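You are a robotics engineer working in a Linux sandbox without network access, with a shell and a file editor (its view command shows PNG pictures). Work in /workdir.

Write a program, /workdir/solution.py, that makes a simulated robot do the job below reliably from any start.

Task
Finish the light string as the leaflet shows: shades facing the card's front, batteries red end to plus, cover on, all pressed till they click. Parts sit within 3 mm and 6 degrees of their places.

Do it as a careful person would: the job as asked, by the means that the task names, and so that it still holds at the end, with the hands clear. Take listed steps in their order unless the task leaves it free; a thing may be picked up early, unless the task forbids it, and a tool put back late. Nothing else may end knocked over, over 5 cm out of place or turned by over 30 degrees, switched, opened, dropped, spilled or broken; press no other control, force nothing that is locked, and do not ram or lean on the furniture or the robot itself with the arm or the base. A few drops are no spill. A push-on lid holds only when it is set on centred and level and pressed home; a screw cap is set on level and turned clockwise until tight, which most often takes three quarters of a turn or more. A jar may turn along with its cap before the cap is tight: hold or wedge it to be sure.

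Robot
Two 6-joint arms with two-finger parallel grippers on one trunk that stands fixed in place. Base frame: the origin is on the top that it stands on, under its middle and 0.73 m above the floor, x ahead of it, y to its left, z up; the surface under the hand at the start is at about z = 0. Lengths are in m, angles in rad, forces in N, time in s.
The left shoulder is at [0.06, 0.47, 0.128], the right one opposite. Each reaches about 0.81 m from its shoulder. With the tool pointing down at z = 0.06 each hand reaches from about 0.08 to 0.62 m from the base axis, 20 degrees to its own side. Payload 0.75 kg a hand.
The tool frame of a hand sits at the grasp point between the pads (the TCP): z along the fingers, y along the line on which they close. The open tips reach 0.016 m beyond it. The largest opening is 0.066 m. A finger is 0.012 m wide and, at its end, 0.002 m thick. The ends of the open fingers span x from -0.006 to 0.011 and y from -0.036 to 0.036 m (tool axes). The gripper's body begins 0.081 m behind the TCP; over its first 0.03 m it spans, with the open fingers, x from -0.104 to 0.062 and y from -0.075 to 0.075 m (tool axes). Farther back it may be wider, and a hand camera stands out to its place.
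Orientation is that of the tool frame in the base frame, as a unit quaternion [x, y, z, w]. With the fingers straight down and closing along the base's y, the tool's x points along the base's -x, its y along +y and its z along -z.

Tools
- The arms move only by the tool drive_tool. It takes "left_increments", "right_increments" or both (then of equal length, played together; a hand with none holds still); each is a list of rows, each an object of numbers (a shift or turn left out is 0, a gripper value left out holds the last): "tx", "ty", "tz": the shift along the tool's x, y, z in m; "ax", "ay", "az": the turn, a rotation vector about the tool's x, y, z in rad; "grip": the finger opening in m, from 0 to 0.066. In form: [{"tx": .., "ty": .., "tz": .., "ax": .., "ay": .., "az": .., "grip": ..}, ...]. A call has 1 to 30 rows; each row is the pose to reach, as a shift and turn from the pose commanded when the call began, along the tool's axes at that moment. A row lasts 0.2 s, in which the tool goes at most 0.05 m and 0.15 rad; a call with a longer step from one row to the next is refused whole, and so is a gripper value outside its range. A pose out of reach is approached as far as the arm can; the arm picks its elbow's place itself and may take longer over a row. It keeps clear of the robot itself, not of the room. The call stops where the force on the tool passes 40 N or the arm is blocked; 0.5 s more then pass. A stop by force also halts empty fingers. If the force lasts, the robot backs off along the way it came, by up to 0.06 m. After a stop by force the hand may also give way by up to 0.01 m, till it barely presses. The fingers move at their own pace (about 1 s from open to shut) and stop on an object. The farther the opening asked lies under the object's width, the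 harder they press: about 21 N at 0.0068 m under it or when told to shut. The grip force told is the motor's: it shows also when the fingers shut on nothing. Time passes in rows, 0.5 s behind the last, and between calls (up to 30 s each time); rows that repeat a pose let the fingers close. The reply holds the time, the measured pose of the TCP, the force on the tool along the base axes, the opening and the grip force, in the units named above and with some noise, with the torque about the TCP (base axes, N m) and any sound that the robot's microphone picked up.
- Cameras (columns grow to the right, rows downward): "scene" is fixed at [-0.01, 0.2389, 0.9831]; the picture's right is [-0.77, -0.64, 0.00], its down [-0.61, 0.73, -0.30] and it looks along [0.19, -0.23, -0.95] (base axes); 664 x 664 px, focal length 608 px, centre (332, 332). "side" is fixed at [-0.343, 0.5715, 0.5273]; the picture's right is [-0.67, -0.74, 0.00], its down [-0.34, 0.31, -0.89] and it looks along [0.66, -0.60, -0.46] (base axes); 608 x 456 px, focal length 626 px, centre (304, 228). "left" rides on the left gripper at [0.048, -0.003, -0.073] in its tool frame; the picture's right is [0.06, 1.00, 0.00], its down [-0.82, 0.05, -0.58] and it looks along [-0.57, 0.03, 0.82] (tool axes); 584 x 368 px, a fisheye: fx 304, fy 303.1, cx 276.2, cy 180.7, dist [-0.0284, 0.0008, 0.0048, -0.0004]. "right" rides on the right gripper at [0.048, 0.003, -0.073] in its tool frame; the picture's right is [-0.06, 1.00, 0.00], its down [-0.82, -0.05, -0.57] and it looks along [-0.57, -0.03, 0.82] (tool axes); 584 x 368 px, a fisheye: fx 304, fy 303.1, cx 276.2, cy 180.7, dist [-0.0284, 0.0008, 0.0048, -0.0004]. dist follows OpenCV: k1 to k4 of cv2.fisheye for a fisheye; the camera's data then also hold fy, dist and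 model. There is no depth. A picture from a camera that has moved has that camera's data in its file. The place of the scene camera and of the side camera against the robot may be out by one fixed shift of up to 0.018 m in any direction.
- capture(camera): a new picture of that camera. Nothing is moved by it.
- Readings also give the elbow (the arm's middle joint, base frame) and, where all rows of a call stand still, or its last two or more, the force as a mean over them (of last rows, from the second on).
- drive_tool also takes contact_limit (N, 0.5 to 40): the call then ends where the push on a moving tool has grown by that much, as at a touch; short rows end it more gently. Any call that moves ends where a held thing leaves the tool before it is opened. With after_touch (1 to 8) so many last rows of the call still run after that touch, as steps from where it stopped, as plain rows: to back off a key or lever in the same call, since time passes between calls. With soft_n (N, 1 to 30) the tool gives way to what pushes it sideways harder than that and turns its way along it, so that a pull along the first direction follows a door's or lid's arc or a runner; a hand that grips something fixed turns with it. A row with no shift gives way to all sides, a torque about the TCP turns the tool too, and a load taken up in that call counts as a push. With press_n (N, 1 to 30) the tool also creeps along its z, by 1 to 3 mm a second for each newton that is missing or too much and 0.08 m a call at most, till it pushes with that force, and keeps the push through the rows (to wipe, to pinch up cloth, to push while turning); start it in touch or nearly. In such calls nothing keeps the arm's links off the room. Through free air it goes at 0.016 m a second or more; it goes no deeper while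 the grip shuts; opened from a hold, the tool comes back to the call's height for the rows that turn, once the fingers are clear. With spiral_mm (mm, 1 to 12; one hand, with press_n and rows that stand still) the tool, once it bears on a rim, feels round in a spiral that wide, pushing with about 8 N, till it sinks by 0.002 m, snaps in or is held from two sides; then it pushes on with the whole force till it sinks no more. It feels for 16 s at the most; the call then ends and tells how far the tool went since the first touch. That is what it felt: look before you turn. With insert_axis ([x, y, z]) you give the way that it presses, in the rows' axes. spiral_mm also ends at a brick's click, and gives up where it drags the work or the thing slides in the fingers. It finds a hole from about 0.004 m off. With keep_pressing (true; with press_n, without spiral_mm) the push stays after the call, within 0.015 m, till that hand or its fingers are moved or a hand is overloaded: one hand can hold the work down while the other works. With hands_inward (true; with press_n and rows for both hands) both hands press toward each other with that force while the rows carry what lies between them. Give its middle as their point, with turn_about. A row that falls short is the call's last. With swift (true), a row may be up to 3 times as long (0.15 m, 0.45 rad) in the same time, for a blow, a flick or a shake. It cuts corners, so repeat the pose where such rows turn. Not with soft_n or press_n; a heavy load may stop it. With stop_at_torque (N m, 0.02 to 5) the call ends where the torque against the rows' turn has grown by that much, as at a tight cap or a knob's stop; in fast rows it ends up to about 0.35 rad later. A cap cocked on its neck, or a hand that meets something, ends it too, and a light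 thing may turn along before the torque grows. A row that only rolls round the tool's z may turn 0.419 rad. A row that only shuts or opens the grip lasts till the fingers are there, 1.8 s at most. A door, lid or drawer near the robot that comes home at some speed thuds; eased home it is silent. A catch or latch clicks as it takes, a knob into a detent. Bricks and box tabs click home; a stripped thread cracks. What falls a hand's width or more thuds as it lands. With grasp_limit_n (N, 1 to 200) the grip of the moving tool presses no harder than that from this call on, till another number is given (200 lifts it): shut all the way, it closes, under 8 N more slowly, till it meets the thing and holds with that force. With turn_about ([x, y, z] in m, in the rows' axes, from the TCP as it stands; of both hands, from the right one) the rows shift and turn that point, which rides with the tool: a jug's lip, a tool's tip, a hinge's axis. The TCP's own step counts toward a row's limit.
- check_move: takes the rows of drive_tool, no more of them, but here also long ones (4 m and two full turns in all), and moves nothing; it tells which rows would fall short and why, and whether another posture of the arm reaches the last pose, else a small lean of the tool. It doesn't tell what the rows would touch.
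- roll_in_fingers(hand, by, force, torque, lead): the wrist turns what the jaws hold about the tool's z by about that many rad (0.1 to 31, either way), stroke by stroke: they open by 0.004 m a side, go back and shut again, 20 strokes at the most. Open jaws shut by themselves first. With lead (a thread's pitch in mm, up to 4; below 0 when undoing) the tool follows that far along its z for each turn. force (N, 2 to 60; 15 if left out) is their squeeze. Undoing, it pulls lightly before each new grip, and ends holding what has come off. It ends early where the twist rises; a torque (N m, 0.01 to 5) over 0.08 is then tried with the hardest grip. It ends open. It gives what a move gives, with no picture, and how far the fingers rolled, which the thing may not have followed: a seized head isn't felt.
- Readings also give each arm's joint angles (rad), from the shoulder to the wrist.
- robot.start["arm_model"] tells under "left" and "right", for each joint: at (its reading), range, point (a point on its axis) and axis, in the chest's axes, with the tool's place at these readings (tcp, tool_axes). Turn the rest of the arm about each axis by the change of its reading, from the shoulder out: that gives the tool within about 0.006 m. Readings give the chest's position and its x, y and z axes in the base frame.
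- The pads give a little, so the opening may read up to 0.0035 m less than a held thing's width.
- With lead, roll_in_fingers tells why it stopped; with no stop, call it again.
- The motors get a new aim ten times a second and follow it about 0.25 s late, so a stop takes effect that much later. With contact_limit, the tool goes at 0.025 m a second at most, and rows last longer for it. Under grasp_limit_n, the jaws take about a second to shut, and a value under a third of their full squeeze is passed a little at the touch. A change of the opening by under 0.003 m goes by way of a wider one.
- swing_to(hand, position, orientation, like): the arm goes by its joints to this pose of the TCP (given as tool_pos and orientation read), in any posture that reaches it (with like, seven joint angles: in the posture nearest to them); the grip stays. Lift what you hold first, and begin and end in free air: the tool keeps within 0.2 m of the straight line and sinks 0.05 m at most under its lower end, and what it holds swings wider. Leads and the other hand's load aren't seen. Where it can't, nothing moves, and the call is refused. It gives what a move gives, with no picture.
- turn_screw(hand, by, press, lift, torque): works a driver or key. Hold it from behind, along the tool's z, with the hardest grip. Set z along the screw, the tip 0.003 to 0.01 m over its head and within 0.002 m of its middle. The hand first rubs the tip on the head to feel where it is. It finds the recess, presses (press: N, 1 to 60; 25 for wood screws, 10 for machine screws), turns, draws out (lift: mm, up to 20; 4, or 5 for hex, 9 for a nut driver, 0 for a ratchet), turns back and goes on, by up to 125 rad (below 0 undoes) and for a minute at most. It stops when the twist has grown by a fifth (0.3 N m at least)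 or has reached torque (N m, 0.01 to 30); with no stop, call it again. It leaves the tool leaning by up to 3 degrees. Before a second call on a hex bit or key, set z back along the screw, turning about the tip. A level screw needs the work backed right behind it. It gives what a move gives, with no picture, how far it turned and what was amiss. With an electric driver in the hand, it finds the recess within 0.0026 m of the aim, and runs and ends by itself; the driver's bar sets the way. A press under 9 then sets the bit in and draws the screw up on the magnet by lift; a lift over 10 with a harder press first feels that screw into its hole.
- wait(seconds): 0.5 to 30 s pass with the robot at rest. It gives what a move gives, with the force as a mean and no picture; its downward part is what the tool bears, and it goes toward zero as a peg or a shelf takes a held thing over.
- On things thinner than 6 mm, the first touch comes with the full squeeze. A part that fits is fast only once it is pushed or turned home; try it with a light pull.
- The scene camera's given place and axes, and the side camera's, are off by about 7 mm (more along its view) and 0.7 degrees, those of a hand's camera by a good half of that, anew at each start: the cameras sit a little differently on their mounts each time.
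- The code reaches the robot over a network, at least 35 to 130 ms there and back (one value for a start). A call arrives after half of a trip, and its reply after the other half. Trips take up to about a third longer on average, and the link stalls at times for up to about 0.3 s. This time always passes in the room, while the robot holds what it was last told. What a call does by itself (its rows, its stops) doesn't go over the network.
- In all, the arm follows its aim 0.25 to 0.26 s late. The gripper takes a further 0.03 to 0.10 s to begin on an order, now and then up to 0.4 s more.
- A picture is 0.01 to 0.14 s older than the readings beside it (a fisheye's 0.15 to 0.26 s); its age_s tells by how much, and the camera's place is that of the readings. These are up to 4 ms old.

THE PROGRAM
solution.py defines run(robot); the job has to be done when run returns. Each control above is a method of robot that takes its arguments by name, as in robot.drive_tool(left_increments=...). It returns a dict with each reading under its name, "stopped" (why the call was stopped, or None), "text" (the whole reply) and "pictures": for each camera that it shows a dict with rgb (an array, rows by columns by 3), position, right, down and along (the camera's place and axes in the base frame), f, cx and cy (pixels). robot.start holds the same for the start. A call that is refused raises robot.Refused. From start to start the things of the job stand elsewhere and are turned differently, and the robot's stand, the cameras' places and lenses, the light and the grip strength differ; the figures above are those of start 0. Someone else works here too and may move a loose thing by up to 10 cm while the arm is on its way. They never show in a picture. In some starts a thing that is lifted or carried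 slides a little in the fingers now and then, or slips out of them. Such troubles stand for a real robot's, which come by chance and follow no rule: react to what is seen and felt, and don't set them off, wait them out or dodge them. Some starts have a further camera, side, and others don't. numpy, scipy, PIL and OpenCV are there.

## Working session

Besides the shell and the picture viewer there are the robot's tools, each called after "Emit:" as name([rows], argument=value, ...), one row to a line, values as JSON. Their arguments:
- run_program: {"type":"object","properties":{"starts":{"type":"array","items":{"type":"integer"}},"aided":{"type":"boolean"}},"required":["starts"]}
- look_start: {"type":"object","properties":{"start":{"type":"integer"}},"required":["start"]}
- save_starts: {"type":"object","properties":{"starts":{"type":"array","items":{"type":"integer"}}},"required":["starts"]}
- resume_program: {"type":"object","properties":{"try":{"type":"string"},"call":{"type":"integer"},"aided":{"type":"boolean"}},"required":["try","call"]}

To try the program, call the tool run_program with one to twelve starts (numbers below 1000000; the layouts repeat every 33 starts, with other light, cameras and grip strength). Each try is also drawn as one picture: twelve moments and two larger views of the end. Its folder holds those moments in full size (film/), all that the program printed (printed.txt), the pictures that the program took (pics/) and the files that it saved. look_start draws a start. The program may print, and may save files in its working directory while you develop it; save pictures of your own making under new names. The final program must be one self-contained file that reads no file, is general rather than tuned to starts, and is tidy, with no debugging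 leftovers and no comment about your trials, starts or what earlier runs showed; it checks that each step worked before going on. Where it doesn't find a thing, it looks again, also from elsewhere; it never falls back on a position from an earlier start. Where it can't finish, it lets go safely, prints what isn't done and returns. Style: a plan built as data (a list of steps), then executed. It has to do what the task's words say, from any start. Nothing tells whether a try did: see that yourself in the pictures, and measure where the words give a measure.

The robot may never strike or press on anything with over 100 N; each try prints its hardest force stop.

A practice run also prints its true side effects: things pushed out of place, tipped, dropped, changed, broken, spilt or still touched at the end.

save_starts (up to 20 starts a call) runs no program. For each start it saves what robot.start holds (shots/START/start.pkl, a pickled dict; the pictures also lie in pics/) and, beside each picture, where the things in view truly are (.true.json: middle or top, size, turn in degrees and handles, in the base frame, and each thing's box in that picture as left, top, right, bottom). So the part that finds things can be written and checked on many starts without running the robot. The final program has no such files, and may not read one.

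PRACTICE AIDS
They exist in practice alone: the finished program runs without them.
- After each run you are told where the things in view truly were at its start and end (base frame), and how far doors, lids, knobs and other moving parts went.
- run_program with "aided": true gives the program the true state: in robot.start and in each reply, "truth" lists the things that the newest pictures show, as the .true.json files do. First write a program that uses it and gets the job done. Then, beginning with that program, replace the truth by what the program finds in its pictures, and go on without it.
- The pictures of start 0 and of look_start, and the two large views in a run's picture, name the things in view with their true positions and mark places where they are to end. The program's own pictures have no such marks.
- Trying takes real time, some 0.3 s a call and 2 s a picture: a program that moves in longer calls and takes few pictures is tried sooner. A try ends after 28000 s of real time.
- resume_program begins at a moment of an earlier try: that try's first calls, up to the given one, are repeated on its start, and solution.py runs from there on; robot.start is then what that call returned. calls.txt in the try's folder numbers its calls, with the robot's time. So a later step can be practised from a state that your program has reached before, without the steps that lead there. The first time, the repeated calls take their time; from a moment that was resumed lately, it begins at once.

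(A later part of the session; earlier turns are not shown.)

```bash
cd /workdir; cat src/e_parts.py src/f_room.py
```

```text
# ---------------------------------------------------------------- the parts

def lathe(profile, count=60):
    """Points on a body of revolution about z, from (radius, height) pairs in mm."""
    round_ = flat(np.arange(count) * 2 * np.pi / count)
    return np.vstack([r * round_ + z * UP for r, z in profile]) / 1000


def rod(radius, start, end):
    """Points on a cylinder that lies on the table along y, in mm."""
    return lathe([(radius, start), (radius, end)])[:, [0, 2, 1]] + UP * radius / 1000


def block(x, y, low, high):
    return np.array([[i * x, j * y, z] for i in (-1, 1) for j in (-1, 1) for z in (low, high)]) / 1000


@dataclass
class Edge:
    """Points on an edge of a part, with tests for the colours on its two sides."""
    points: np.ndarray
    tangents: np.ndarray
    outward: np.ndarray
    inside: object
    outside: object = None
    facing: tuple = (-1, 1)  # it counts where the cosine between outward and the way to the camera is in this range


def rim(x, y, z, outside, facing=(-1, 1)):
    """The edge round a level rectangle of the cover, in mm."""
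    points, outward = rectangle((x, y), 2.0)
    return Edge((points + UP * z) / 1000, np.cross(UP, outward), outward, is_green, outside, facing)


def band(radius, y, sense, inside, outside):
    """The upper part of a circle round the battery, in mm."""
    round_ = flat(np.linspace(0.8, np.pi - 0.8, 15))[:, [0, 2, 1]]
    outward = np.tile([0, sense, 0], (len(round_), 1))
    return Edge((radius * round_ + [0, y, 7]) / 1000, np.cross(round_, outward), outward, inside, outside)


def is_ghostly(c):
    """How much less yellow than the table around it each place of a view from above is, from 0 to 1."""
    plain = is_white(c) & (brightness(c) > 0.55 * np.percentile(brightness(c), 80))
    blue = np.log((c[..., 2] + 3) / (c[..., 1] + 3))
    plain &= abs(blue - np.median(blue[plain])) < 0.11 if plain.any() else False
    around = cv2.blur(blue * plain, (41, 41)) / (cv2.blur(plain.astype(np.float32), (41, 41)) + 1e-3)
    return plain * ((blue - around) / 0.04).clip(0, 1)


@dataclass(eq=False)
class Kind:
    """A kind of part. Its frame lies in the middle of its underside and is parallel to the card's once it is fitted."""
    name: str
    count: int
    pieces: list  # convex pieces: points, and a colour test if their outline is sought
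    marks: list  # patches seen from above: colour test, place along y, half length, half width (none if round)
    level: float  # the height of those patches
    period: float  # the turn after which it is as good as before; 0 if any turn is
    waist: float  # the height at which it is gripped
    depth: float  # the place of that grip along the tool's z
    widths: tuple  # its width there, in the grip for fitting it and across that
    side: float = 0.0  # the hand's yaw against the part in the grip for fitting it
    leeway: tuple = (0.0,)  # the turns from that grip with which it can still be fitted
    grips: tuple = (0.0,)  # the turns from that grip with which it can be lifted
    rolls: tuple = (0.0,)  # the sideways leans of the hand that make no difference to that grip
    lookalikes: tuple = ()  # the turns at which its patches look the same, unless they are round
    profile: list = ()  # (radius, height) in mm of a shade's body
    face: list = ()  # dark ovals on the -x side: bearing and half width in degrees, height and half height in mm
    seams: list = ()  # edges that are not on the pieces' outlines
    faint: bool = False  # whether it stands out little from the table
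    glossy: bool = False  # whether sheen makes it look narrower than it is
    rest: float = 0.0  # the height of the rack in which it comes

    def __post_init__(self):
        self.cloud = np.vstack([points for points, _ in self.pieces])
        self.extent = abs(self.cloud).max(0)

    def width(self, yaw):
        """Its width between fingers that are turned by yaw from the grip for fitting it."""
        return np.dot(self.widths, np.abs([np.cos(yaw), np.sin(yaw)])) if self.lookalikes else self.widths[0]

    def squared(self, yaw):
        """What becomes of that turn as the fingers shut, and turn flat sides to lie against them."""
        return yaw - wrap(yaw, np.pi) if self.lookalikes and abs(np.sin(yaw)) < 0.9 else yaw

    def grasp(self, yaw=0.0, pitch=0.0, roll=0.0):
        """The tool's pose in the part's frame; with no turns it is the grip for fitting the part.

        A leaning hand grips higher by as much as its lowest corner dips.
        """
        dip = 0.005 * abs(np.sin(pitch)) + 0.016 * abs(np.sin(roll)) - (TIP_Z - self.depth) * (1 - np.cos(pitch))
        tool = hanging(UP * (self.waist + dip), self.side + yaw, pitch, roll)
        return tool.shifted(-tool.R @ [PAD_X, 0, self.depth])


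PUMPKIN_BODY = [(11.8, 0.3), (14.7, 2.3), (17.9, 6.3), (19.5, 10.4), (20, 15.9), (19.5, 21.9), (17.9, 26.5), (15.9, 29.6),
                (13.7, 31.8), (10, 33)]
GHOST_BODY = [(17.9, 0), (16.4, 8), (15.7, 20), (15, 32), (14.4, 35), (13.2, 37.7), (11.5, 40.2), (9.4, 42.3), (5, 44)]
CAULDRON_BODY = [(12.8, 0), (15.3, 2), (17.3, 5.5), (18.7, 10), (19, 15), (18.6, 29), (18.4, 30.5)]
FACED = dict(period=2 * np.pi, leeway=np.radians([0, 15, -15, 30, -30]), grips=np.radians(np.arange(0, 360, 15)))

PUMPKIN = Kind("pumpkin", 2, [(lathe(PUMPKIN_BODY), is_orange), (lathe([(2.8, 31.7), (2.6, 38.8)]), is_green)],
               [(is_orange, 0, 0.018, None)], level=0.018, waist=0.017, depth=0.006, widths=(0.040, 0.040),
               profile=PUMPKIN_BODY, face=[(-26, 10, 21, 3), (26, 10, 21, 3), (0, 30, 9, 2)], **FACED)
GHOST = Kind("ghost", 2, [(lathe(GHOST_BODY), is_white)],
             [(is_ghostly, 0, 0.013, None)], level=0.031, waist=0.022, depth=0.006, widths=(0.032, 0.032),
             profile=GHOST_BODY, face=[(-20, 8, 29, 3), (20, 8, 29, 3), (0, 9, 20, 3)], faint=True, **FACED)
CAULDRON = Kind("cauldron", 2, [(lathe(CAULDRON_BODY), is_purple), (lathe([(14.7, 30), (14.7, 30.8)]), is_lime)],
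                [(is_lime, 0, 0.014, None)], level=0.031, period=0, waist=0.017, depth=0.006, widths=(0.038, 0.038))
BATTERY = Kind("battery", 2, [(rod(7, -10.4, 25), is_blue), (rod(7, -24, -10.4), is_red)],
               [(is_blue, 0.007, 0.017, 0.006), (is_red, -0.018, 0.006, 0.006)], level=0.011, period=2 * np.pi,
               waist=0.007, depth=0.0098, widths=(0.014, 0.05), side=-np.pi / 2, leeway=(0, np.pi), grips=(0, np.pi),
               rolls=(0, 0.1, -0.1, 0.2, -0.2), lookalikes=(0,), rest=0.004, glossy=True,
               seams=[band(6.3, 25, 1, is_blue, unless(is_blue)), band(7, -10.4, -1, is_blue, is_red),
                      band(6.8, -23.8, -1, is_red, unless(is_red))])
COVER = Kind("cover", 1, [(block(29.5, 31.5, 0, 9), None), (block(5, 16, 20.9, 21), None)],
             [(is_green, 0, 0.030, 0.029)], level=0.008, period=np.pi, waist=0.016, depth=0.0105, widths=(0.010, 0.032),
             side=-np.pi / 2, grips=np.radians([0, 90, 15, -15, 30, -30, 45, -45]), lookalikes=(0, np.pi / 2),
             seams=[rim(29.5, 31.5, 9, None, (-1, 0.3)), rim(29.5, 31.5, 9, is_green, (0.3, 1)),
                    rim(29.5, 31.5, 0, unless(is_green), (0.3, 1)), rim(5, 16, 9, is_green, (0.2, 1)),
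                    rim(4.7, 15.7, 20.8, is_green)])
KINDS = (PUMPKIN, GHOST, CAULDRON, BATTERY, COVER)


def spot(view, kind, middle, half, cell=0.002):
    """What looks like this kind of part in a square of the table: (score from 0 to 1, pose), best first."""
    points, colour, seen = view.from_above([middle[0], middle[1], kind.level], half, cell)
    ticks = np.arange(-28, 29) * cell
    x, y = np.meshgrid(ticks, ticks, indexing="ij")
    layers = [(mark[0](colour) * seen).astype(np.float32) for mark in kind.marks]
    yaws = [0.0] if kind.marks[0][3] is None else np.arange(0, kind.period, np.pi / 24)
    responses = np.ones((len(yaws),) + seen.shape, np.float32)
    for response, yaw in zip(responses, yaws):
        across, along = x * np.cos(yaw) + y * np.sin(yaw), y * np.cos(yaw) - x * np.sin(yaw)
        for layer, (_, place, length, width) in zip(layers, kind.marks):
            out = (np.hypot(x, y) - length if width is None
                   else np.maximum(abs(along - place) - length, abs(across) - width))
            inner, band = out < 0, (out > 0.004) & (out < 0.014)
            np.minimum(response, cv2.filter2D(layer, -1, inner / inner.sum() - 1.5 * band / band.sum()), out=response)
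    best = responses.max(0)
    peaks = np.argwhere((best == cv2.dilate(best, np.ones((13, 13), np.uint8))) & (best > 0.2))
    found = []
    for i, j in sorted(peaks, key=lambda ij: -best[tuple(ij)]):
        pose = upright([*points[i, j, :2], kind.rest], yaws[responses[:, i, j].argmax()])
        if all(np.linalg.norm(pose.p - other.p) > 0.02 for _, other in found):
            found.append((float(best[i, j]), pose))
    return found


def outline(view, cloud, pose):
    """Points on a convex piece's outline in the part's frame, with tangents and outward directions."""
    eye, middle = pose.inv() @ view.pose.p, cloud.mean(0)
    axes = np.linalg.svd((middle - eye)[None])[2]
    seen = (cloud - eye) @ axes.T
    seen = seen[:, 1:] / abs(seen[:, :1])
    hull = cv2.convexHull((seen * 1000).astype(np.float32), returnPoints=False)[:, 0]
    hull = np.r_[hull, hull[0]]
    run = np.r_[0, np.cumsum(np.linalg.norm(np.diff(seen[hull], axis=0), axis=1))]
    at = np.linspace(0, run[-1], int(np.clip(run[-1] * view.f[0] / 3, 24, 120)), endpoint=False)
    before, points, after = (np.stack([np.interp(at + d, run[:-1], c, period=run[-1]) for c in cloud[hull[:-1]].T], 1)
                             for d in (-0.003, 0, 0.003))
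    return points, unit(after - before), unit(points - middle)


def edges_shown(view, kind, pose):
    """The edges of a part that a camera can see: the outlines of its pieces, and its seams."""
    eye = pose.inv() @ view.pose.p
    for cloud, test in kind.pieces:
        if test:
            points, tangents, outward = outline(view, cloud, pose)
            edge = Edge(points, tangents, outward, test)
            yield edge, (abs(tangents[:, 1]) > 0.95) & (np.arange(len(points)) % 2 == 0) | (not kind.glossy), kind.glossy
    for edge in kind.seams:
        facing = (edge.outward * unit(eye - edge.points)).sum(1)
        yield edge, (facing >= edge.facing[0]) & (facing < edge.facing[1]), False


def fit_outline(view, kind, guess, sigma, reaches):
    """Fits a part's pose to its edges. Returns it with the share of the edges in view that was found."""
    pose = guess
    for reach in reaches:
        matches, in_view = [], 0
        for edge, used, blurred in edges_shown(view, kind, pose):
            u, n = view.normals(pose @ edge.points, edge.tangents @ pose.R.T, edge.outward @ pose.R.T)
            found, w = view.edges(u, n, reach + 2 * blurred, tint, 4 if kind.faint else 6, edge.inside, edge.outside)
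            matches.append([column[used & (w > 0)] for column in (edge.points, found, n, np.full(len(u), blurred))])
            in_view += (used & view.shows(u + 3 * n) & view.shows(u - 3 * n)).sum()
        points, found, n, blurred = (np.concatenate(column) for column in zip(*matches))
        if len(points) < 10:
            return guess, 0.0

        def residuals(at):
            e = ((view.pixels(at @ points) - found) * n).sum(1)
            return np.where(blurred, 0.4 * (e - e @ blurred / max(blurred.sum(), 1)), e)

        pose, e, _ = refine(pose, residuals, guess, sigma, max(reach / 4, 1.0), 3)
    return pose, (abs(e) < 1.2).sum() / max(in_view, 30)


def unwrap(view, kind, pose):
    """A shade's side by height and degree from its -x side: heights in mm, darkness, and how squarely it is seen."""
    radii, heights = np.array(kind.profile).T
    z = np.arange(4, heights.max() - 3, 0.5)
    r = np.interp(z, heights, radii)
    round_ = -flat(np.radians(np.arange(360)))
    points = pose @ ((r[:, None, None] * round_ + z[:, None, None] * UP) / 1000)
    normals = unit(round_ - np.gradient(r, z)[:, None, None] * UP) @ pose.R.T
    at = view.pixels(points)
    weight = ((normals * unit(view.pose.p - points)).sum(-1) - 0.12).clip(0, 0.4) * view.shows(at)
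    light = view.sample(at)[..., 0] + 5
    plain = cv2.morphologyEx(light, cv2.MORPH_CLOSE, np.ones((21, 31), np.uint8))
    return z, ((0.85 - light / plain) / 0.3).clip(0, 1), weight


def find_face(view, kind, pose):
    """Turns a shade's pose about its axis to match the face. Returns it with how much of a face shows, from 0 to 1."""
    z, dark, weight = unwrap(view, kind, pose)
    bearing = wrap(np.arange(360), 360)
    face = np.any([np.hypot((bearing - b) / db, (z[:, None] - h) / dh) < 1 for b, db, h, dh in kind.face], 0)
    face = cv2.GaussianBlur(face.astype(np.float32), (1, 0), 0, sigmaY=2)

    def overlap(a, b):
        return np.fft.irfft(np.fft.rfft(a) * np.fft.rfft(b).conj()).sum(0)

    gain = overlap(2 * weight * dark, face) - overlap(weight, face ** 2)
    best = gain.argmax()
    near = np.arange(best - 6, best + 7)
    top = (gain[near % 360] - 0.85 * gain[best]).clip(0) + 1e-9
    return pose @ upright([0, 0, 0], np.radians(top @ near / top.sum())), gain[best] / overlap(weight, face ** 2).max()


# ---------------------------------------------------------------- the room

LEAN = 0.47  # of the leaflet
SHEET = np.array([[0, 1, 0], [np.sin(LEAN), 0, np.cos(LEAN)]])  # its directions: to the left and up
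LEAFLET_INK = [(y, 0.193) for y in (0.15, 0.05, -0.05, -0.15)] + [(0.155, 0.04), (0.055, 0.04), (-0.05, 0.07), (-0.15, 0.068)]
LEAFLET_BLANK = [(y, v) for y in (0.15, 0.05, -0.05, -0.15) for v in (0.16, 0.228, 0.105)] + [(-0.05, 0.035), (-0.15, 0.035)]
TABLE_END = 0.615  # from the card's middle to the right; a wall may stand there


def match_leaflet(view, card):
    """The middle of the leaflet's lower edge, from where it is printed and where blank, and how well that matches."""
    light = brightness(view.rgb)
    ink = (light < 0.75 * cv2.morphologyEx(light, cv2.MORPH_CLOSE, np.ones((41, 41), np.uint8))).astype(np.float32)
    strokes = [np.array([(y + d, v) for y, v in marks for d in (-0.032, -0.016, 0, 0.016, 0.032)]) @ SHEET
               for marks in (LEAFLET_INK, LEAFLET_BLANK)]
    places = np.mgrid[0.07:0.3:0.004, -0.25:0.25:0.008, 0:1].reshape(3, -1).T + card.p * [1, 1, 0]
    best = (0.0, upright(places[0] * [1, 0, 0]))
    for yaw in np.radians(np.arange(-24, 25, 2)):
        inked, blank = (view.sample(view.pixels(places[:, None] + s @ turn(UP * yaw).T), ink).mean(1) for s in strokes)
        score = inked - 1.5 * blank
        if score.max() > best[0]:
            best = (score.max(), upright(places[score.argmax()], yaw))
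    return best[::-1]


def hand_points(width):
    """Points on the outside of the fingers and the gripper's body, in the tool frame."""
    fingers = [[x, side * (width / 2 + y), TIP_Z - back] for back in np.arange(0, 0.061, 0.01) for side in (-1, 1)
               for x in (-0.0016 - 0.168 * back, 0.0081 + 0.238 * back) for y in (0, 0.0021 + 0.305 * back)]
    corners = np.array([[-0.104, 0.03], [-0.04, 0.075], [0.025, 0.075], [0.065, 0.03]])
    corners = np.vstack([corners, corners[::-1] * [1, -1]])
    rim = np.vstack([a + s * (b - a) for a, b in zip(corners, np.roll(corners, -1, 0)) for s in (0, 0.25, 0.5, 0.75)])
    return np.vstack([fingers] + [np.c_[rim, np.full(len(rim), z)] for z in (-0.075, -0.115)])


@dataclass(eq=False)
class Part:
    kind: Kind
    pose: Pose
    score: float = 1.0  # how sure it is that this is such a part
    studied: bool = False  # whether a hand camera has measured its place
    turned: bool = False  # whether it is known which way it is turned
    clicked: bool = False

    def solid(self):
        x, y, top = self.kind.extent
        return self.pose, *(((x, y), 0) if self.kind.lookalikes else ((0, 0), x)), self.pose.p[2] + top


class Room:
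    """What is known of the table: the card, the leaflet, the parts, and how near a hand would come to them."""

    def __init__(self, card, leaflet):
        self.card, self.leaflet = card, leaflet
        self.loose, self.fitted, self.mistaken = [], [], []
        self.holder = (card, (0.077, 0.207), 0, CARD_TOP + 0.002)
        mast = upright([0, 0, 0])
        self.fixtures = [self.holder, (card @ upright(BOX), (0.0265, 0.0285), 0, CARD_TOP + 0.017),
                         (mast, (0, 0), 0.05, 0.07), (mast, (0, 0), 0.025, 1.0)]
        self.fixtures += [(card @ upright(bulb), (0, 0), 0.006, CARD_TOP + 0.027) for bulb in BULBS]

    @staticmethod
    def gaps(points, solid):
        """Distances from an upright solid, given by pose, half sizes, rounding and the height of its top."""
        pose, half, radius, top = solid
        x = abs((points - pose.p) @ turn(UP * pose.yaw))[:, :2] - half
        side, over = np.linalg.norm(x.clip(0), axis=1) + x.max(1).clip(None, 0) - radius, points[:, 2] - top
        return np.where((side > 0) & (over > 0), np.hypot(side, over), np.maximum(side, over))

    def bounds(self, points):
        """Distances from the leaflet and the table's end."""
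        x, y, z = (self.leaflet.inv() @ points).T
        leaflet = np.max([z * np.sin(LEAN) - x * np.cos(LEAN), abs(y) - 0.21, z - 0.265, x - 0.2], 0) - 0.005
        return np.minimum(leaflet, points[:, 1] - self.card.p[1] + TABLE_END)

    def solids(self, arm, but=None):
        base = [(upright(arm.foot), (0, 0), radius, top) for radius, top in ((0.11, 0.02), (0.08, 0.06), (0.055, 0.25))]
        return self.fixtures + base + [part.solid() for part in self.loose + self.fitted if part is not but]

    def clearance(self, arm, q, width, but=None, bounds_only=False):
        """How near the hand, its load and the elbow come to anything at these joint readings; below 0 if they can't."""
        if q is None:
            return -1.0
        tool = arm.true(arm.chain(q)[0], q)
        if np.linalg.norm((tool @ [0, 0, -0.12] - arm.foot)[:2]) < 0.125:
            return -1.0
        points = tool @ hand_points(width)
        if arm.load and not bounds_only:
            points = np.vstack([points, tool @ arm.load.pose @ arm.load.kind.cloud[::7]])
        bearing = arm.sense * q[0]
        elbow = arm.foot + 0.4 * UP + (0.3 * np.sin(q[1]) - 0.018) * flat(bearing)
        least = self.bounds(np.vstack([points, elbow + 0.04 * flat(bearing + np.array([-1, 1]) * np.pi / 2)])).min()
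        if bounds_only:
            return least
        return min(least, *(self.gaps(points, solid).min() for solid in self.solids(arm, but)))

    def allows(self, arm, tool, width=OPEN, margin=0.008, **options):
        return self.clearance(arm, arm.joints_for(tool), width, **options) > margin

    def sightings(self, view, kind, middle, half, least):
        """Parts of this kind that a view seems to show in a square of the table, off the card and the leaflet."""
        found = []
        for score, pose in spot(view, kind, middle, half):
            at = pose.p[None]
            on_table = self.bounds(at)[0] > -0.02 and pose.p[0] > -0.01 and pose.p[1] < self.card.p[1] + TABLE_END
            if score > least and on_table and self.gaps(at, self.holder)[0] > -0.005:
                found.append(Part(kind, pose, score))
        return found

    def take_stock(self, view, middle, half):
        """Adds the parts that a view shows and that aren't known yet."""
        view.hide(self.leaflet @ (np.mgrid[-0.22:0.23:0.04, 0:0.31:0.03].reshape(2, -1).T @ SHEET))
        seen = [part for kind in KINDS for part in self.sightings(view, kind, middle, half, 0.45)]
        for part in sorted(seen, key=lambda part: -part.score):
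            missing = sum(other.kind is part.kind for other in self.loose + self.fitted) < part.kind.count
            taken = self.loose + [other for other in self.mistaken if other.kind is part.kind]
            if missing and all(np.linalg.norm((other.pose.p - part.pose.p)[:2]) > 0.025 for other in taken):
                self.loose.append(part)

    def routes(self, arm, goal, width):
        """Joint readings along clear ways to the goal: straight, or by way of a free place to turn."""
        need = min(0.012, *(self.clearance(arm, q, width) - 0.002 for q in (arm.q, goal)))
        ways = [[]]
        for bearing, radius, height in product(arm.sense * np.array([(arm.q[0] + goal[0]) / 2, arm.q[0], goal[0]]),
                                               (0.3, 0.24, 0.38), (0.14,)):
            ways.append(hanging(arm.foot + radius * flat(bearing) + height * UP, bearing))
        for way in ways:
            stops = [arm.q, goal]
            if way:
                hub = arm.joints_for(way)
                if hub is None:
                    continue
                stops[1:1] = [np.r_[hub[:5], q[5]] for q in stops]
            legs = [arm.path(a, b) for a, b in zip(stops, stops[1:])]
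            if all(legs) and all(self.clearance(arm, q, width) > need for leg in legs for q in leg):
                yield [arm.q] + [q for leg in legs for q in leg[1:]]
```

```bash
cd /workdir; sed -n 1,300p src/g_job.py
```

```text
# ---------------------------------------------------------------- the job

CARRY = 0.074  # the height of a part's underside on its way
SLACK = 0.014  # by which the fingers are wider than a part as they go down round it
STANCES = (  # for looking at a point: its place in the tool frame, the hand's pitch, and a cost
    ((-0.07, 0, 0.10), 0, 0), ((-0.04, 0, 0.10), 0, 0.7), ((0, 0, 0.12), 0, 1.5), ((-0.12, 0, 0.10), 0, 1.6),
    ((-0.07, 0, 0.10), 0.3, 1.7), ((-0.03, 0, 0.11), -0.45, 2.0), ((-0.07, 0, 0.10), 0.55, 2.2), ((-0.16, 0, 0.08), 0, 2.3))
SLIDES = list(product((0, 0.2, -0.2, 0.4, -0.4, 0.65, -0.65), (0, 0.006)))  # of a part in the fingers: turn and shift
SEARCH = [(0, 0)] + [0.0014 * flat(a)[:2] for a in np.arange(4) * np.pi / 2]  # offsets to try where a part catches


def raised(tool, part):
    """A tool pose lifted by as much as takes a part from this pose to the height for carrying it."""
    return tool.shifted(UP * (CARRY - part.p[2]))


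class Job:
    def __init__(self, robot):
        self.robot = robot
        self.arms = [Arm(robot, name) for name in ("left", "right")]
        self.room = self.overview = None

    # moving and looking

    def route(self, arm, pose, width, onward=()):
        """Joint readings along a clear way to a pose, from which the hand can go straight on to others; or None."""
        stops = [arm.joints_for(stop) for stop in (pose, *onward)]
        if any(q is None for q in stops) or not all(arm.path(a, b) for a, b in zip(stops, stops[1:])):
            return None
        for path in islice(self.room.routes(arm, stops[0], max(arm.width, width)), 3):
            if arm.permits(path[::-(len(path) // 20 + 1)][::-1] + stops[1:]):
                return path
        return None

    def can_work(self, arm, tool, raised):
        """Whether a hand can get down to a pose from above, and has a little room there."""
        self.make_room(arm)
        play = [tool.nudged(np.r_[UP * 0.06 * (-1) ** k, 0.004 * (flat(k * np.pi / 2) - UP)]) for k in np.arange(4)]
        return self.route(arm, raised, OPEN, [tool, *play]) is not None

    def travel(self, arm, pose, grip=None, then=None):
        """Takes one hand to a pose by a clear way, and from there straight on to another; the other hand stands aside."""
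        self.make_room(arm)
        self.move(arm, pose, grip, then)

    def move(self, arm, pose, grip=None, then=None):
        path = self.route(arm, pose, grip or 0, [then] if then else [])
        if path is None:
            raise Trouble(f"the {arm.name} hand has no clear way to {np.round(pose.p, 3)}")
        arm.follow(path + (arm.path(path[-1], arm.joints_for(then), 0.02)[1:] if then else []), grip)

    def make_room(self, arm):
        for other in self.arms:
            if other is not arm:
                self.park(other)

    def park(self, arm):
        aside = hanging([0.33, arm.shoulder[1], 0.2])
        if np.linalg.norm(arm.true().p - aside.p) < 0.03:
            return
        if self.room:
            self.move(arm, aside, None if arm.load else OPEN)
        else:
            arm.go(aside, OPEN, pace=0.035)

    def nearest(self, point):
        return sorted(self.arms, key=lambda arm: np.linalg.norm(arm.foot - point))

    def sight(self, arm):
        """Takes a picture with a hand; measures its load, and corrects its place by the card if that shows."""
        view = arm.look()
        if arm.load:
            self.measure_load(arm, view)
        for part in self.room.fitted:
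            view.hide(part.pose @ part.kind.cloud)
        first, card = not arm.sightings, self.room.card
        if first:
            seen, scale = match_card(view, card, 0.06, np.radians(np.arange(-12, 13, 3)), (0.8, 0.9, 1, 1.1, 1.2))
            view.pose = card @ seen.inv() @ view.pose
            view.pose.p = card.p + (view.pose.p - card.p) / scale
        pose, count, info = track_card(view, card, np.repeat([0.04, 0.015] if first else [0.01, 0.004], 3), (10, 5, 3, 2))
        if count > (100 if first else 25 if np.linalg.norm(pose.p - view.pose.p) < 0.007 else 80):
            tool = pose @ arm.lens.inv()
            lever = np.eye(6)
            lever[3:, :3] = np.cross(np.eye(3), pose.p - tool.p).T
            arm.learn(view.read, view.q, tool, lever.T @ info @ lever / 0.3 ** 2)
        view.pose, view.clear = arm.true(view.read, view.q) @ arm.lens, arm.finger_mask(view)
        return view

    def measure_load(self, arm, view):
        """Finds how the held part sits in the fingers, and hides it in the view."""
        kind, world = arm.load.kind, view.pose
        view.pose = arm.lens
        pads, best = np.array([PAD_X, 0, kind.depth]), 0
        for pivot, slide in SLIDES:
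            slid = Pose(turn([0, pivot, 0]), pads + UP * slide) @ arm.load.pose.shifted(-pads)
            fit, share = fit_outline(view, kind, slid, [0.03 if kind.profile else 0.01, 0.03, 0.01, 0.003, 0.001, 0.003], (16, 8, 4, 2, 2))
            if share > best + 0.1:
                pose, best = fit, share
            if best > 0.68:
                break
        if arm.width < 0.004 or best < 0.4:
            raise Trouble(f"the {kind.name} is not in the fingers as it should be")
        if kind.face and arm.load.turned:
            turned, shown = find_face(view, kind, pose)
            pose = turned if shown > 0.3 else pose
        arm.load.pose = pose
        view.hide(pose @ kind.cloud)
        view.pose = world

    def viewpoints(self, arm, point, preference):
        """Poses from which a hand looks at a point on the table; preference gives the cost of each hand yaw."""
        options = product(np.radians(np.arange(-180, 180, 15)), STANCES)
        for yaw, (seen, pitch, _) in sorted(options, key=lambda option: preference(option[0]) + option[1][2]):
            tool = hanging(point * [1, 1, 0], yaw, pitch)
            tool = tool.shifted(-tool.R @ seen)
            if self.room.allows(arm, tool, margin=0.014):
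                yield tool

    def look_at(self, arm, point, preference):
        self.make_room(arm)
        for tool in islice(self.viewpoints(arm, point, preference), 30):
            path = self.route(arm, tool, OPEN, [tool.shifted(-UP * 0.01)])
            if path:
                arm.follow(path, OPEN)
                return self.sight(arm)
        raise Trouble(f"the {arm.name} hand cannot look at {np.round(point, 3)}")

    # finding things

    def fixed_view(self, camera, card):
        """A picture of a fixed camera whose pose is corrected by the card, and the card's pose; or None."""
        view = View(self.robot.capture(camera=camera)["pictures"][camera])
        seen, _ = match_card(view, card or upright([0.25, 0, CARD_TOP]), 0.15, np.radians(np.arange(-21, 22, 3)))
        pose, count, _ = track_card(view, seen, [0.012] * 3 + [0.015] * 3, (6, 4, 2, 2))
        if count < 80:
            return None
        seen = view.pose @ pose.inv() @ seen
        card = card or upright([*seen.p[:2], CARD_TOP], seen.yaw)
        view.pose = card @ seen.inv() @ view.pose
        return view, card

    def survey(self):
        """Finds the card, the leaflet and the parts, and has each hand take its bearings from the card."""
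        for arm in self.arms:
            self.park(arm)
        for camera in (name for name in ("scene", "side") if name in self.robot.start["pictures"]):
            found = self.fixed_view(camera, None)
            if found:
                break
        else:
            raise Trouble("the card is not in view")
        self.overview, card = found
        self.camera = camera
        self.room = Room(card, match_leaflet(self.overview, card)[0])
        self.room.take_stock(self.overview, card.p, 0.5)
        for arm in self.arms[::-1]:
            side = np.sign(arm.shoulder[1])
            found = arm.find_fingers(View(self.robot.start["pictures"][arm.name])) or arm.find_fingers(arm.look())
            for place in ([-0.07, 0.17 * side, 0.14], [-0.04, 0.12 * side, 0.10]):
                self.travel(arm, hanging(card @ place), OPEN)
                found = found or arm.find_fingers(arm.look())
                self.sight(arm)
            if not (found and arm.sightings):
                raise Trouble(f"the {arm.name} camera does not show its fingers and the card")

    def search(self, kind):
        """Looks over the table anew, with the fixed camera and then, if none of this kind shows, with the hands."""
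        room = self.room
        for arm in self.arms:
            self.park(arm)
        view = View(self.robot.capture(camera=self.camera)["pictures"][self.camera])
        view.pose, self.overview, room.loose = self.overview.pose, view, []
        room.take_stock(view, room.card.p, 0.5)
        for x, y in product((0.12, 0.27, 0.42), (0.3, 0.12, -0.12, -0.3, -0.45)):
            if any(part.kind is kind for part in room.loose):
                return
            point = np.array([x, y, 0])
            arm = self.nearest(point)[0]
            bearing = heading(point - arm.foot)
            if any(self.viewpoints(arm, point, lambda yaw: abs(wrap(yaw - bearing)))):
                room.take_stock(self.look_at(arm, point, lambda yaw: abs(wrap(yaw - bearing))), point, 0.12)

    def choose(self, kind, arm):
        """The loose part of this kind that is handiest for an arm."""
        if not any(part.kind is kind for part in self.room.loose):
            self.search(kind)
        parts = [part for part in self.room.loose if part.kind is kind]
        if not parts:
            raise Trouble(f"no loose {kind.name} is to be seen")
        return min(parts, key=lambda part: np.linalg.norm(part.pose.p - arm.foot))

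    def locate(self, view, part):
        """Measures a loose part's pose in a view, also if it lies some way off. Returns whether it is there."""
        kind, expected = part.kind, part.pose
        others = [other.pose.p for other in self.room.loose if other is not part and other.kind is kind and other.score > 0.6]
        guesses = [seen.pose for seen in self.room.sightings(view, kind, expected.p, 0.13, 0.2)
                   if all(np.linalg.norm(seen.pose.p - p) > 0.02 for p in others)]
        sigma = [0.003, 0.003, 0.1 if kind.lookalikes else 0.001, 0.01, 0.01, 0.002]
        guesses.sort(key=lambda guess: np.linalg.norm(guess.p - expected.p))
        for guess in [expected] * part.studied + guesses[:3]:
            yaws = [guess.yaw + turn_ for turn_ in kind.lookalikes] if kind.lookalikes else [expected.yaw]
            pose, share = max((fit_outline(view, kind, upright([*guess.p[:2], expected.p[2]], yaw),
                                           sigma, (16, 8, 4, 2, 2)) for yaw in yaws),
                              key=lambda fit: fit[1])
            if share > 0.5:
                moved = np.linalg.norm((pose.p - expected.p)[:2]) > 0.01
                part.pose, part.score = upright(pose.p, pose.yaw), 2.0
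                part.studied, part.turned = True, (part.turned and not moved) or not kind.face
                return True
        return False

    def study(self, arm, part):
        """Looks at a loose part, from several sides if its face is turned away. Returns whether it is there."""
        tried, hint = [], None

        def cost(yaw):
            if hint is not None:
                return 2 * abs(wrap(yaw - hint))
            fresh = min([abs(wrap(yaw - before)) for before in tried] + [2.0])
            return 0.3 * abs(wrap(yaw - arm.true().yaw)) - 2 * fresh

        for _ in range(5):
            view = self.look_at(arm, part.pose.p, cost)
            tried.append(arm.true().yaw)
            if not self.locate(view, part):
                return False
            if part.turned:
                break
            pose, shown = find_face(view, part.kind, part.pose)
            hint = pose.yaw if shown > 0.06 and hint is None else None
            if shown > 0.4:
                part.pose, part.turned = pose, True
                break
        return True

    def give_up(self, part):
        """Looks over the table again for a part that isn't where it was seen; a place that misleads twice is left."""
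        doubted, part.score = part.score < 0.6, 0
        self.search(part.kind)
        for other in self.room.loose:
            if other.kind is part.kind and np.linalg.norm(other.pose.p - part.pose.p) < 0.015:
                other.score = 0.5
                if doubted:
                    self.room.loose.remove(other)
                    self.room.mistaken.append(other)
                break

    # taking parts

    def grasps(self, arm, part, for_fitting):
        """Clear grips on a loose part, the best first: its pose as one of its like poses, and the hand's turns."""
        kind = part.kind
        poses = [part.pose @ upright([0, 0, 0], a) for a in np.arange(0, 6.28, kind.period or np.pi / 12)]
        if for_fitting:
            options = product(poses, kind.leeway if part.turned else (), (0,), kind.rolls)
        else:
            options = product(poses, kind.grips, np.radians([0, 15, -15, 25, -25, 35, -35]), kind.rolls)

        def cost(option):
            pose, yaw, pitch, roll = option
            awry = abs(yaw) if for_fitting else 5 * abs(yaw - kind.squared(yaw))
            return 4 * awry + 8 * (abs(pitch) + abs(roll)) + 0.3 * abs(wrap(pose.yaw + kind.side + yaw))

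        for margin, (pose, *turns) in product((0.007, 0.001), sorted(options, key=cost)):
            tool, opening = pose @ kind.grasp(*turns), kind.width(turns[0]) + SLACK
            if (self.room.allows(arm, tool.shifted(UP * 0.003), opening, margin, but=part)
                    and self.room.allows(arm, tool.shifted(UP * 0.045), margin=margin, but=part)
                    and self.room.allows(arm, raised(tool, pose))):
                yield pose, turns

    def grips(self, arms, part, for_fitting):
        """Those grips of these arms that the robot can get to."""
        for arm in arms:
            for pose, turns in self.grasps(arm, part, for_fitting):
                tool = pose @ part.kind.grasp(*turns)
                if self.can_work(arm, tool, raised(tool, pose)):
                    yield arm, pose, turns

    def pick(self, part, arm, pose, turns):
        """Takes a part up, after a last look at it. Returns False, with the hand raised, if it isn't as expected."""
        kind, (yaw, pitch, _) = part.kind, turns
        grasp, opening = kind.grasp(*turns), kind.width(yaw) + SLACK
        above = raised(pose @ grasp, pose)
        self.travel(arm, above, OPEN, then=(pose @ grasp).shifted(UP * 0.045))
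        part.pose = pose
        there = self.locate(self.sight(arm), part)
        off = part.pose.minus(pose)
        part.pose = upright(part.pose.p, pose.yaw + wrap(off[2], kind.period or 1e-6))
        if not there or np.linalg.norm(off[3:5]) > 0.01 or abs(wrap(part.pose.yaw - pose.yaw)) > 0.25:
            part.studied = there
            arm.go(above)
            return False
        tool = part.pose @ grasp
        arm.go(tool.shifted(UP * 0.04), opening, tolerance=0.0015)
        arm.go(tool.shifted(UP * 0.007), pace=0.015, tolerance=0.001)
        arm.lower(tool, TOUCH, beyond=0.005 if kind.lookalikes else 0.0)
        arm.ease()
        arm.grip(0)
        if abs(arm.width - kind.width(kind.squared(yaw))) > 0.006:
```

```bash
cd /workdir; sed -n 300,500p src/g_job.py; cat src/h_plan.py; cat src/dev.py
```

```text
        if abs(arm.width - kind.width(kind.squared(yaw))) > 0.006:
            arm.grip(opening)
            arm.go(above)
            part.studied = False
            return False
        self.room.loose.remove(part)
        part.pose, arm.load = kind.grasp(kind.squared(yaw), pitch).inv(), part
        arm.go(raised(tool, pose), pace=0.02)
        return True

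    def free_places(self, arm, fitter):
        """Places on the bare table where an arm can set its load down so that the fitter can grip it for fitting."""
        room, part = self.room, arm.load
        points, colour, seen = self.overview.from_above([0.2, 0, 0], 0.36, 0.01)
        reach = np.linalg.norm(part.kind.extent[:2]) if part.kind.lookalikes else part.kind.extent[0]
        bare = cv2.distanceTransform((is_white(colour) & seen).astype(np.uint8), cv2.DIST_L2, 3) * 0.01 > reach + 0.01
        points, bare = points[::2, ::2].reshape(-1, 3), bare[::2, ::2].ravel()
        gap = np.min([room.gaps(points, solid) for solid in room.solids(arm)] + [room.bounds(points)], 0) - reach
        far = np.max([np.linalg.norm(points - a.foot, axis=1) for a in (arm, fitter)], 0)
        cost = 0.3 * ~bare + 3 * (0.04 - gap).clip(0) + abs(far - 0.3) + 0.3 * np.linalg.norm(points - arm.true().p, axis=1)
        roomy = np.min([np.linalg.norm(points - a.foot, axis=1) for a in self.arms], 0) > 0.22
        roomy &= (np.linalg.norm(points, axis=1) > 0.115) & (points[:, 0] > 0.07)
        usable = np.flatnonzero((gap > 0.015) & (far < 0.565) & roomy)
        for i in usable[cost[usable].argsort()][:60]:
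            for yaw in np.radians([0, 45, -45, 90, -90, 135, -135, 180]):
                place = upright(points[i], yaw)
                tool = place @ part.pose.inv()
                if (room.allows(arm, tool, arm.width + SLACK) and room.allows(arm, tool.shifted(UP * CARRY))
                        and any(self.grasps(fitter, Part(part.kind, place, turned=True), True))
                        and self.can_work(arm, tool, raised(tool, place))):
                    yield place

    def set_down(self, arm, fitter):
        """Puts the load on the table, within the fitter's reach."""
        part = arm.load
        place = next(self.free_places(arm, fitter), None)
        if place is None:
            raise Trouble(f"there is no free place for the {part.kind.name}")
        tool = place @ part.pose.inv()
        self.travel(arm, tool.shifted(UP * CARRY), then=tool.shifted(UP * 0.04))
        try:
            self.sight(arm)
        except Trouble:
            part.studied = False
        tool = place @ part.pose.inv()
        arm.go(tool.shifted(UP * (0.014 if part.studied else 0.03)), pace=0.015)
        arm.lower(tool, TOUCH, step=0.003)
        self.let_go(arm, self.room.loose).pose.p[2] = 0

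    def let_go(self, arm, among, opening=None):
        """Opens the fingers where they are and lifts them clear; the part joins a list."""
        part, tool = arm.load, arm.true()
        arm.ease()
        arm.grip(min(opening or arm.width + SLACK, OPEN))
        arm.load, part.pose = None, tool @ part.pose
        part.pose = upright(part.pose.p, part.pose.yaw)
        among.append(part)
        arm.go(raised(tool, part.pose), pace=0.02)
        return part

    def fetch(self, kind, seat):
        """Gets a part into a hand that reaches the seat, with the grip for fitting it. Returns that arm."""
        tool = raised(seat @ kind.grasp(), seat)
        able = [arm for arm in self.nearest(seat.p) if self.room.allows(arm, tool, margin=0.004, bounds_only=True)]
        if not able:
            raise Trouble("neither hand reaches the place")
        for _ in range(8):
            part = self.choose(kind, able[0])
            near = self.nearest(part.pose.p)[0]
            if not (part.studied and part.turned) and not self.study(near, part):
                self.give_up(part)
                continue
            direct = next(self.grips(able, part, True), None)
            grip = direct or next(self.grips(self.nearest(part.pose.p), part, False), None)
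            if grip is None:
                raise Trouble(f"the {kind.name} cannot be gripped where it is")
            if self.pick(part, *grip):
                if direct:
                    return grip[0]
                self.set_down(grip[0], able[0])
        raise Trouble(f"the {kind.name} could not be taken up")

    # fitting parts

    def set_on(self, arm, seat, way):
        """Lowers the load onto its seat, trying a little to each side if it catches, and lets go of it there."""
        part = arm.load
        over = raised(seat @ part.pose.inv(), seat)
        first = over.shifted(way.survey)
        self.travel(arm, first if self.room.allows(arm, first, arm.width, bounds_only=True) else over)
        self.sight(arm)
        arm.go(raised(seat @ part.pose.inv(), seat))
        for offset in SEARCH:
            arm.go((seat @ part.pose.inv()).shifted(UP * (way.hover + 0.004)), pace=0.015, tolerance=0.001)
            self.sight(arm)
            goal = seat.shifted(np.r_[offset, 0]) @ part.pose.inv()
            arm.go(goal.shifted(UP * way.hover), tolerance=0.0005)
            part.clicked, left = arm.lower(goal, way.force, way.entered)
            if part.clicked or left < way.entered:
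                return self.let_go(arm, self.room.fitted, way.opening)
            arm.ease()
            arm.go(arm.true().shifted(UP * 0.008), touching=True)
        raise Trouble(f"the {part.kind.name} does not go onto its place")

    def press(self, arm, part, seat, force):
        """Presses on a part's top with the shut fingertips until it clicks."""
        top = seat.p + UP * part.kind.extent[2]
        goal = hanging(top, seat.yaw + part.kind.side)
        goal = goal.shifted(-goal.R @ [PAD_X, 0, TIP_Z])
        self.travel(arm, goal.shifted(UP * 0.05), 0.004)
        arm.go(goal.shifted(UP * 0.02), tolerance=0.001)
        self.sight(arm)
        arm.go(goal.shifted(UP * 0.014), tolerance=0.0007)
        clicked, _ = arm.lower(goal, force)
        part.clicked |= clicked
        arm.ease()
        arm.go(goal.shifted(UP * 0.05))

    def adjust(self, arm, part, seat, force):
        """Grips a shade on its bulb, turns it to the front, and presses it if it hasn't clicked."""
        grasp = part.kind.grasp(np.clip(wrap(seat.yaw - part.pose.yaw) / 2, -0.5, 0.5))
        tool = upright([*seat.p[:2], part.pose.p[2]], part.pose.yaw) @ grasp
        self.travel(arm, raised(tool, seat), OPEN, then=tool.shifted(UP * 0.045))
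        self.sight(arm)
        arm.go(tool.shifted(UP * 0.04), part.kind.width(0) + SLACK, tolerance=0.001)
        arm.go(tool, pace=0.015, tolerance=0.0007)
        arm.grip(0)
        self.room.fitted.remove(part)
        part.pose, arm.load = grasp.inv(), part
        self.sight(arm)
        goal = seat @ part.pose.inv()
        arm.go(Pose(turn(UP * wrap(goal.yaw - arm.true().yaw)) @ arm.true().R, arm.true().p), touching=True)
        if not part.clicked:
            part.clicked, _ = arm.lower(arm.true().shifted(-UP * 0.004), force)
        self.let_go(arm, self.room.fitted)

    def inspect(self, arm, part, seat):
        """Measures how a part lies at its seat. Returns its turn and shift from there."""
        kind = part.kind
        view = self.look_at(arm, seat.p, lambda yaw: 2 * abs(wrap(yaw - seat.yaw - kind.side)))
        pose, share = fit_outline(view, kind, seat, [0.02, 0.02, 0.05, 0.002, 0.002, 0.004], (12, 6, 3, 2, 2))
        if kind.face:
            pose, shown = find_face(view, kind, pose)
            pose = pose if shown > 0.2 else pose @ upright([0, 0, 0], 1.0)
        if share < 0.55:
            self.room.fitted.remove(part)
            raise Trouble(f"the {kind.name} is not on its place")
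        part.pose = upright(pose.p, pose.yaw if kind.period else seat.yaw)
        return part.pose.minus(seat)

    def fit(self, kind, place, way):
        """Fits one part at a place on the card, and sees that it sits there."""
        seat = self.room.card @ upright(place)
        part = next((part for part in self.room.fitted
                     if part.kind is kind and np.linalg.norm((part.pose.p - seat.p)[:2]) < 0.012), None)
        arm = self.nearest(seat.p)[0]
        if part is None:
            arm = self.fetch(kind, seat)
            part = self.set_on(arm, seat, way)
        for _ in range(3):
            if way.push and not part.clicked:
                self.press(arm, part, seat, way.push)
            off = self.inspect(arm, part, seat)
            home = off[5] < (0.004 if part.clicked else 0.001) and np.linalg.norm(off[3:5]) < 0.004
            if home and abs(off[2]) < np.radians(3.5):
                part.pose = seat
                return
            if not way.push:
                self.adjust(arm, part, seat, way.force)
        raise Trouble(f"the {kind.name} does not sit right")

    # after trouble, and at the end

    def recover(self):
        """Lifts the hands, and sets down what they hold."""
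        for arm in self.arms:
            arm.ease()
            if arm.load and arm.width < 0.004:
                arm.load = None
            if not arm.load and arm.width < OPEN - 0.02 and arm.true().p[2] < 0.07:
                arm.grip(arm.width + 0.008)
            tool = arm.true()
            if tool.p[2] < 0.085:
                arm.go(tool.shifted(UP * (0.095 - tool.p[2])), pace=0.015)
            if arm.load:
                self.set_down(arm, arm)

    def stand_clear(self):
        for arm in self.arms:
            self.park(arm)


# ---------------------------------------------------------------- the plan

@dataclass
class Way:
    """How a kind of part is fitted. Heights count from where it sits in the end."""
    survey: tuple  # a shift from there to where the hand's camera sees enough of the card
    hover: float  # the height from which it is lowered step by step
    entered: float  # the height under which it has found its way
    force: float  # the most with which the grip pushes it
    push: float = 0.0  # the most with which the fingertips then press on it, if they do
    opening: float = 0.0  # how far the fingers open as they let go, if there is little room


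ONTO_BULB = Way((0.025, 0, 0), hover=0.030, entered=0.0105, force=14)
INTO_BOX = Way((0, -0.03, 0), hover=0.021, entered=0.008, force=5, push=16, opening=0.022)
ONTO_BOX = Way((0, -0.03, 0), hover=0.014, entered=0.004, force=8, push=22)

PLAN = [
    ("find the card and the parts", Job.survey, ()),
    *((f"fit a {kind.name} on bulb {k + 1}", Job.fit, (kind, BULBS[k] + UP * 0.004, ONTO_BULB))
      for first, kind in enumerate((PUMPKIN, GHOST, CAULDRON)) for k in (first, first + 3)),
    ("fit the rear battery", Job.fit, (BATTERY, BOX + [0.015, 0, 0.0025], INTO_BOX)),
    ("fit the front battery", Job.fit, (BATTERY, BOX + [-0.015, 0, 0.0025], INTO_BOX)),
    ("fit the cover", Job.fit, (COVER, BOX + UP * 0.0105, ONTO_BOX)),
]
ATTEMPTS = 4


def attempt(job, name, action, arguments=()):
    """Runs one action and tells whether it worked."""
    try:
        action(job, *arguments)
        return True
    except (Trouble, job.robot.Refused) as trouble:
        print(f"{name}: {trouble}")
        return False


def run(robot):
    job = Job(robot)
    steps = list(PLAN)
    while steps:
        for _ in range(ATTEMPTS):
            if attempt(job, *steps[0]):
                print("done:", steps.pop(0)[0])
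                break
            attempt(job, "make the hands free", Job.recover)
        else:
            break
    attempt(job, "take the hands away", Job.stand_clear)
    for name, _, _ in steps:
        print("NOT DONE:", name)


# ======== dev harness
import pickle as _pk, traceback as _tb, time as _time, sys as _sys
np.set_printoptions(suppress=True, linewidth=170, precision=1)
class Rec:
    def __init__(s, robot):
        s._r=robot; s.start=robot.start; s.Refused=robot.Refused; s.log=[('start',{},robot.start)]; s.notes=[]; s.lines=[]
    def say(s,*a):
        s.lines.append(f'[{len(s.log)-1}] '+' '.join(map(str,a)))
    def __getattr__(s,k):
        def f(**kw):
            r=getattr(s._r,k)(**kw); s.log.append((k,kw,r))
            if k!='capture' and k!='check_move':
                ex=[x for x in r['text'].split('\n') if not x.startswith(('left_','right_','chest','clock','left joints','right joints','stops so far'))]
                if ex: s.say('   ',ex)
            return r
        return f
    def save(s):
        for k,kw,r in s.log:
            for p in r.get('pictures',{}).values():
                if isinstance(p.get('rgb'),np.ndarray): p['png']=cv2.imencode('.png',p.pop('rgb'))[1]
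        _pk.dump((s.log,s.notes),open('log.pkl','wb'))
        open('trace.txt','w').write('\n'.join(s.lines)+'\n')
_R=None
def _P(p): return (p.R.copy(),p.p.copy())
def _s(p): return f'{p.p*1000} yaw {np.degrees(wrap(p.yaw)):.1f}'
def _hook(owner,name,after=None,before=None):
    g=globals(); f=g[name] if owner is None else getattr(owner,name)
    def w(*a,**k):
        c=before(*a,**k) if before else None
        r=f(*a,**k)
        if after: after(c,r,*a,**k)
        return r
    if owner is None: g[name]=w
    else: setattr(owner,name,w)
def _caller(): return _sys._getframe(3).f_code.co_name.replace('<genexpr>','locate')
def _look(c,v,arm):
    v.call=len(_R.log)-1; v.arm=arm.name
_hook(Arm,'look',_look)
def _fo(c,r,view,kind,guess,*a):
    _R.notes.append(dict(t='fit',call=getattr(view,'call',None),arm=getattr(view,'arm',None),kind=kind.name,cam=_P(view.pose),guess=_P(guess),pose=_P(r[0]),share=r[1],by=_caller(),clear=np.packbits(view.clear>0)))
    if _caller() not in ('measure_load','locate'): _R.say('   fit',_caller(),kind.name,'share %.2f'%r[1],'moved',r[0].minus(guess)*1000,'at',r[0].p*1000)
def _nf(): return len(_R.notes)
def _shares(c): return [n['share'] for n in _R.notes[c:] if n['t']=='fit'] or [0]
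_hook(Job,'measure_load',lambda c,r,job,arm,v:_R.say('   load',arm.load.kind.name,'n',len(_shares(c[0])),'share %.2f'%max(_shares(c[0])),'moved',arm.load.pose.minus(c[1])*1000,'at',arm.load.pose.p*1000),lambda job,arm,v:(_nf(),arm.load.pose))
_hook(Job,'locate',lambda c,r,job,v,part:_R.say('   locate',r,part.kind.name,'share %.2f'%max(_shares(c[0])),'moved',part.pose.minus(c[1])[2:]*1000,'at',part.pose.p*1000),lambda job,v,part:(_nf(),part.pose))
_hook(None,'fit_outline',_fo)
def _ff(c,r,view,kind,pose):
    _R.notes.append(dict(t='face',call=getattr(view,'call',None),arm=getattr(view,'arm',None),kind=kind.name,cam=_P(view.pose),pose=_P(r[0]),shown=r[1],clear=np.packbits(view.clear>0)))
    _R.say('   face shown %.2f'%r[1],'turn %.1f'%np.degrees(rotvec(pose.R.T@r[0].R)[2]),'yaw %.1f'%np.degrees(wrap(r[0].yaw)))
_hook(None,'find_face',_ff)
def _tc(c,r,view,card,*a):
    _R.notes.append(dict(t='card',call=getattr(view,'call',len(_R.log)-1),arm=getattr(view,'arm',None),cam=_P(r[0]),prior=_P(view.pose),card=_P(card),count=r[1],info=r[2]))
    _R.say('   card',r[1],r[0].minus(view.pose)*1000)
_hook(None,'track_card',_tc)
_hook(None,'match_leaflet',lambda c,r,*a:_R.say('leaflet',_s(r[0]),'%.2f'%r[1]))
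_hook(Arm,'find_fingers',lambda c,r,arm,v:_R.say('fingers',arm.name,r,arm.lens.minus(arm.nominal)*1000))
_hook(Room,'take_stock',lambda c,r,room,*a:_R.say('stock',[(p.kind.name[:3],round(p.score,2),(p.pose.p[:2]*1000).round().tolist()) for p in room.loose]))
def _low_b(arm,goal,*a,**k): return len(_R.log)
def _low(c,r,arm,goal,*a,**k):
    rows=[x[2] for x in _R.log[c:]]
    _R.say('  lower',r[0],'left %.1f'%(r[1]*1000),'miss',(goal@[0,0,TIP_Z]-arm.true()@[0,0,TIP_Z])*1000,'z',np.array([x[arm.name+'_tool_pos'][2] for x in rows])[-9:]*1000,'Fz',np.array([x[arm.name+'_force'][2] for x in rows]))
_hook(Arm,'lower',_low,_low_b)
_hook(Arm,'grip',lambda c,r,arm,w:_R.say('  grip',w,'->',arm.width,'tool',arm.true().p*1000,'Fz',arm.force[2]))
for _n in ('study','pick','set_down','set_on','press','adjust','search','give_up','recover','park_'):
    if hasattr(Job,_n): _hook(Job,_n,before=(lambda n:lambda job,*a,**k:_R.say(n.upper(),*[x.name if hasattr(x,'name') else x.kind.name+' '+_s(x.pose) if isinstance(x,Part) else _s(x) if isinstance(x,Pose) else '' for x in a]))(_n))
_hook(Job,'inspect',lambda c,r,*a:_R.say('INSPECT',r*1000))
_run=run
_print=print
def print(*a):
    _R.say('##',*a)
    if not str(a[0]).startswith('done'): _print(f'[{len(_R.log)-1}]',*a)
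def run(robot):
    global _R
    _R=Rec(robot); t=_time.process_time()
    try: _run(_R)
    except Exception: _print(_tb.format_exc()[-1500:])
    finally:
        _print('calls',len(_R.log),'pics',sum(k=='capture' for k,_,_ in _R.log),'cpu %.0f'%(_time.process_time()-t)); _R.save()
```

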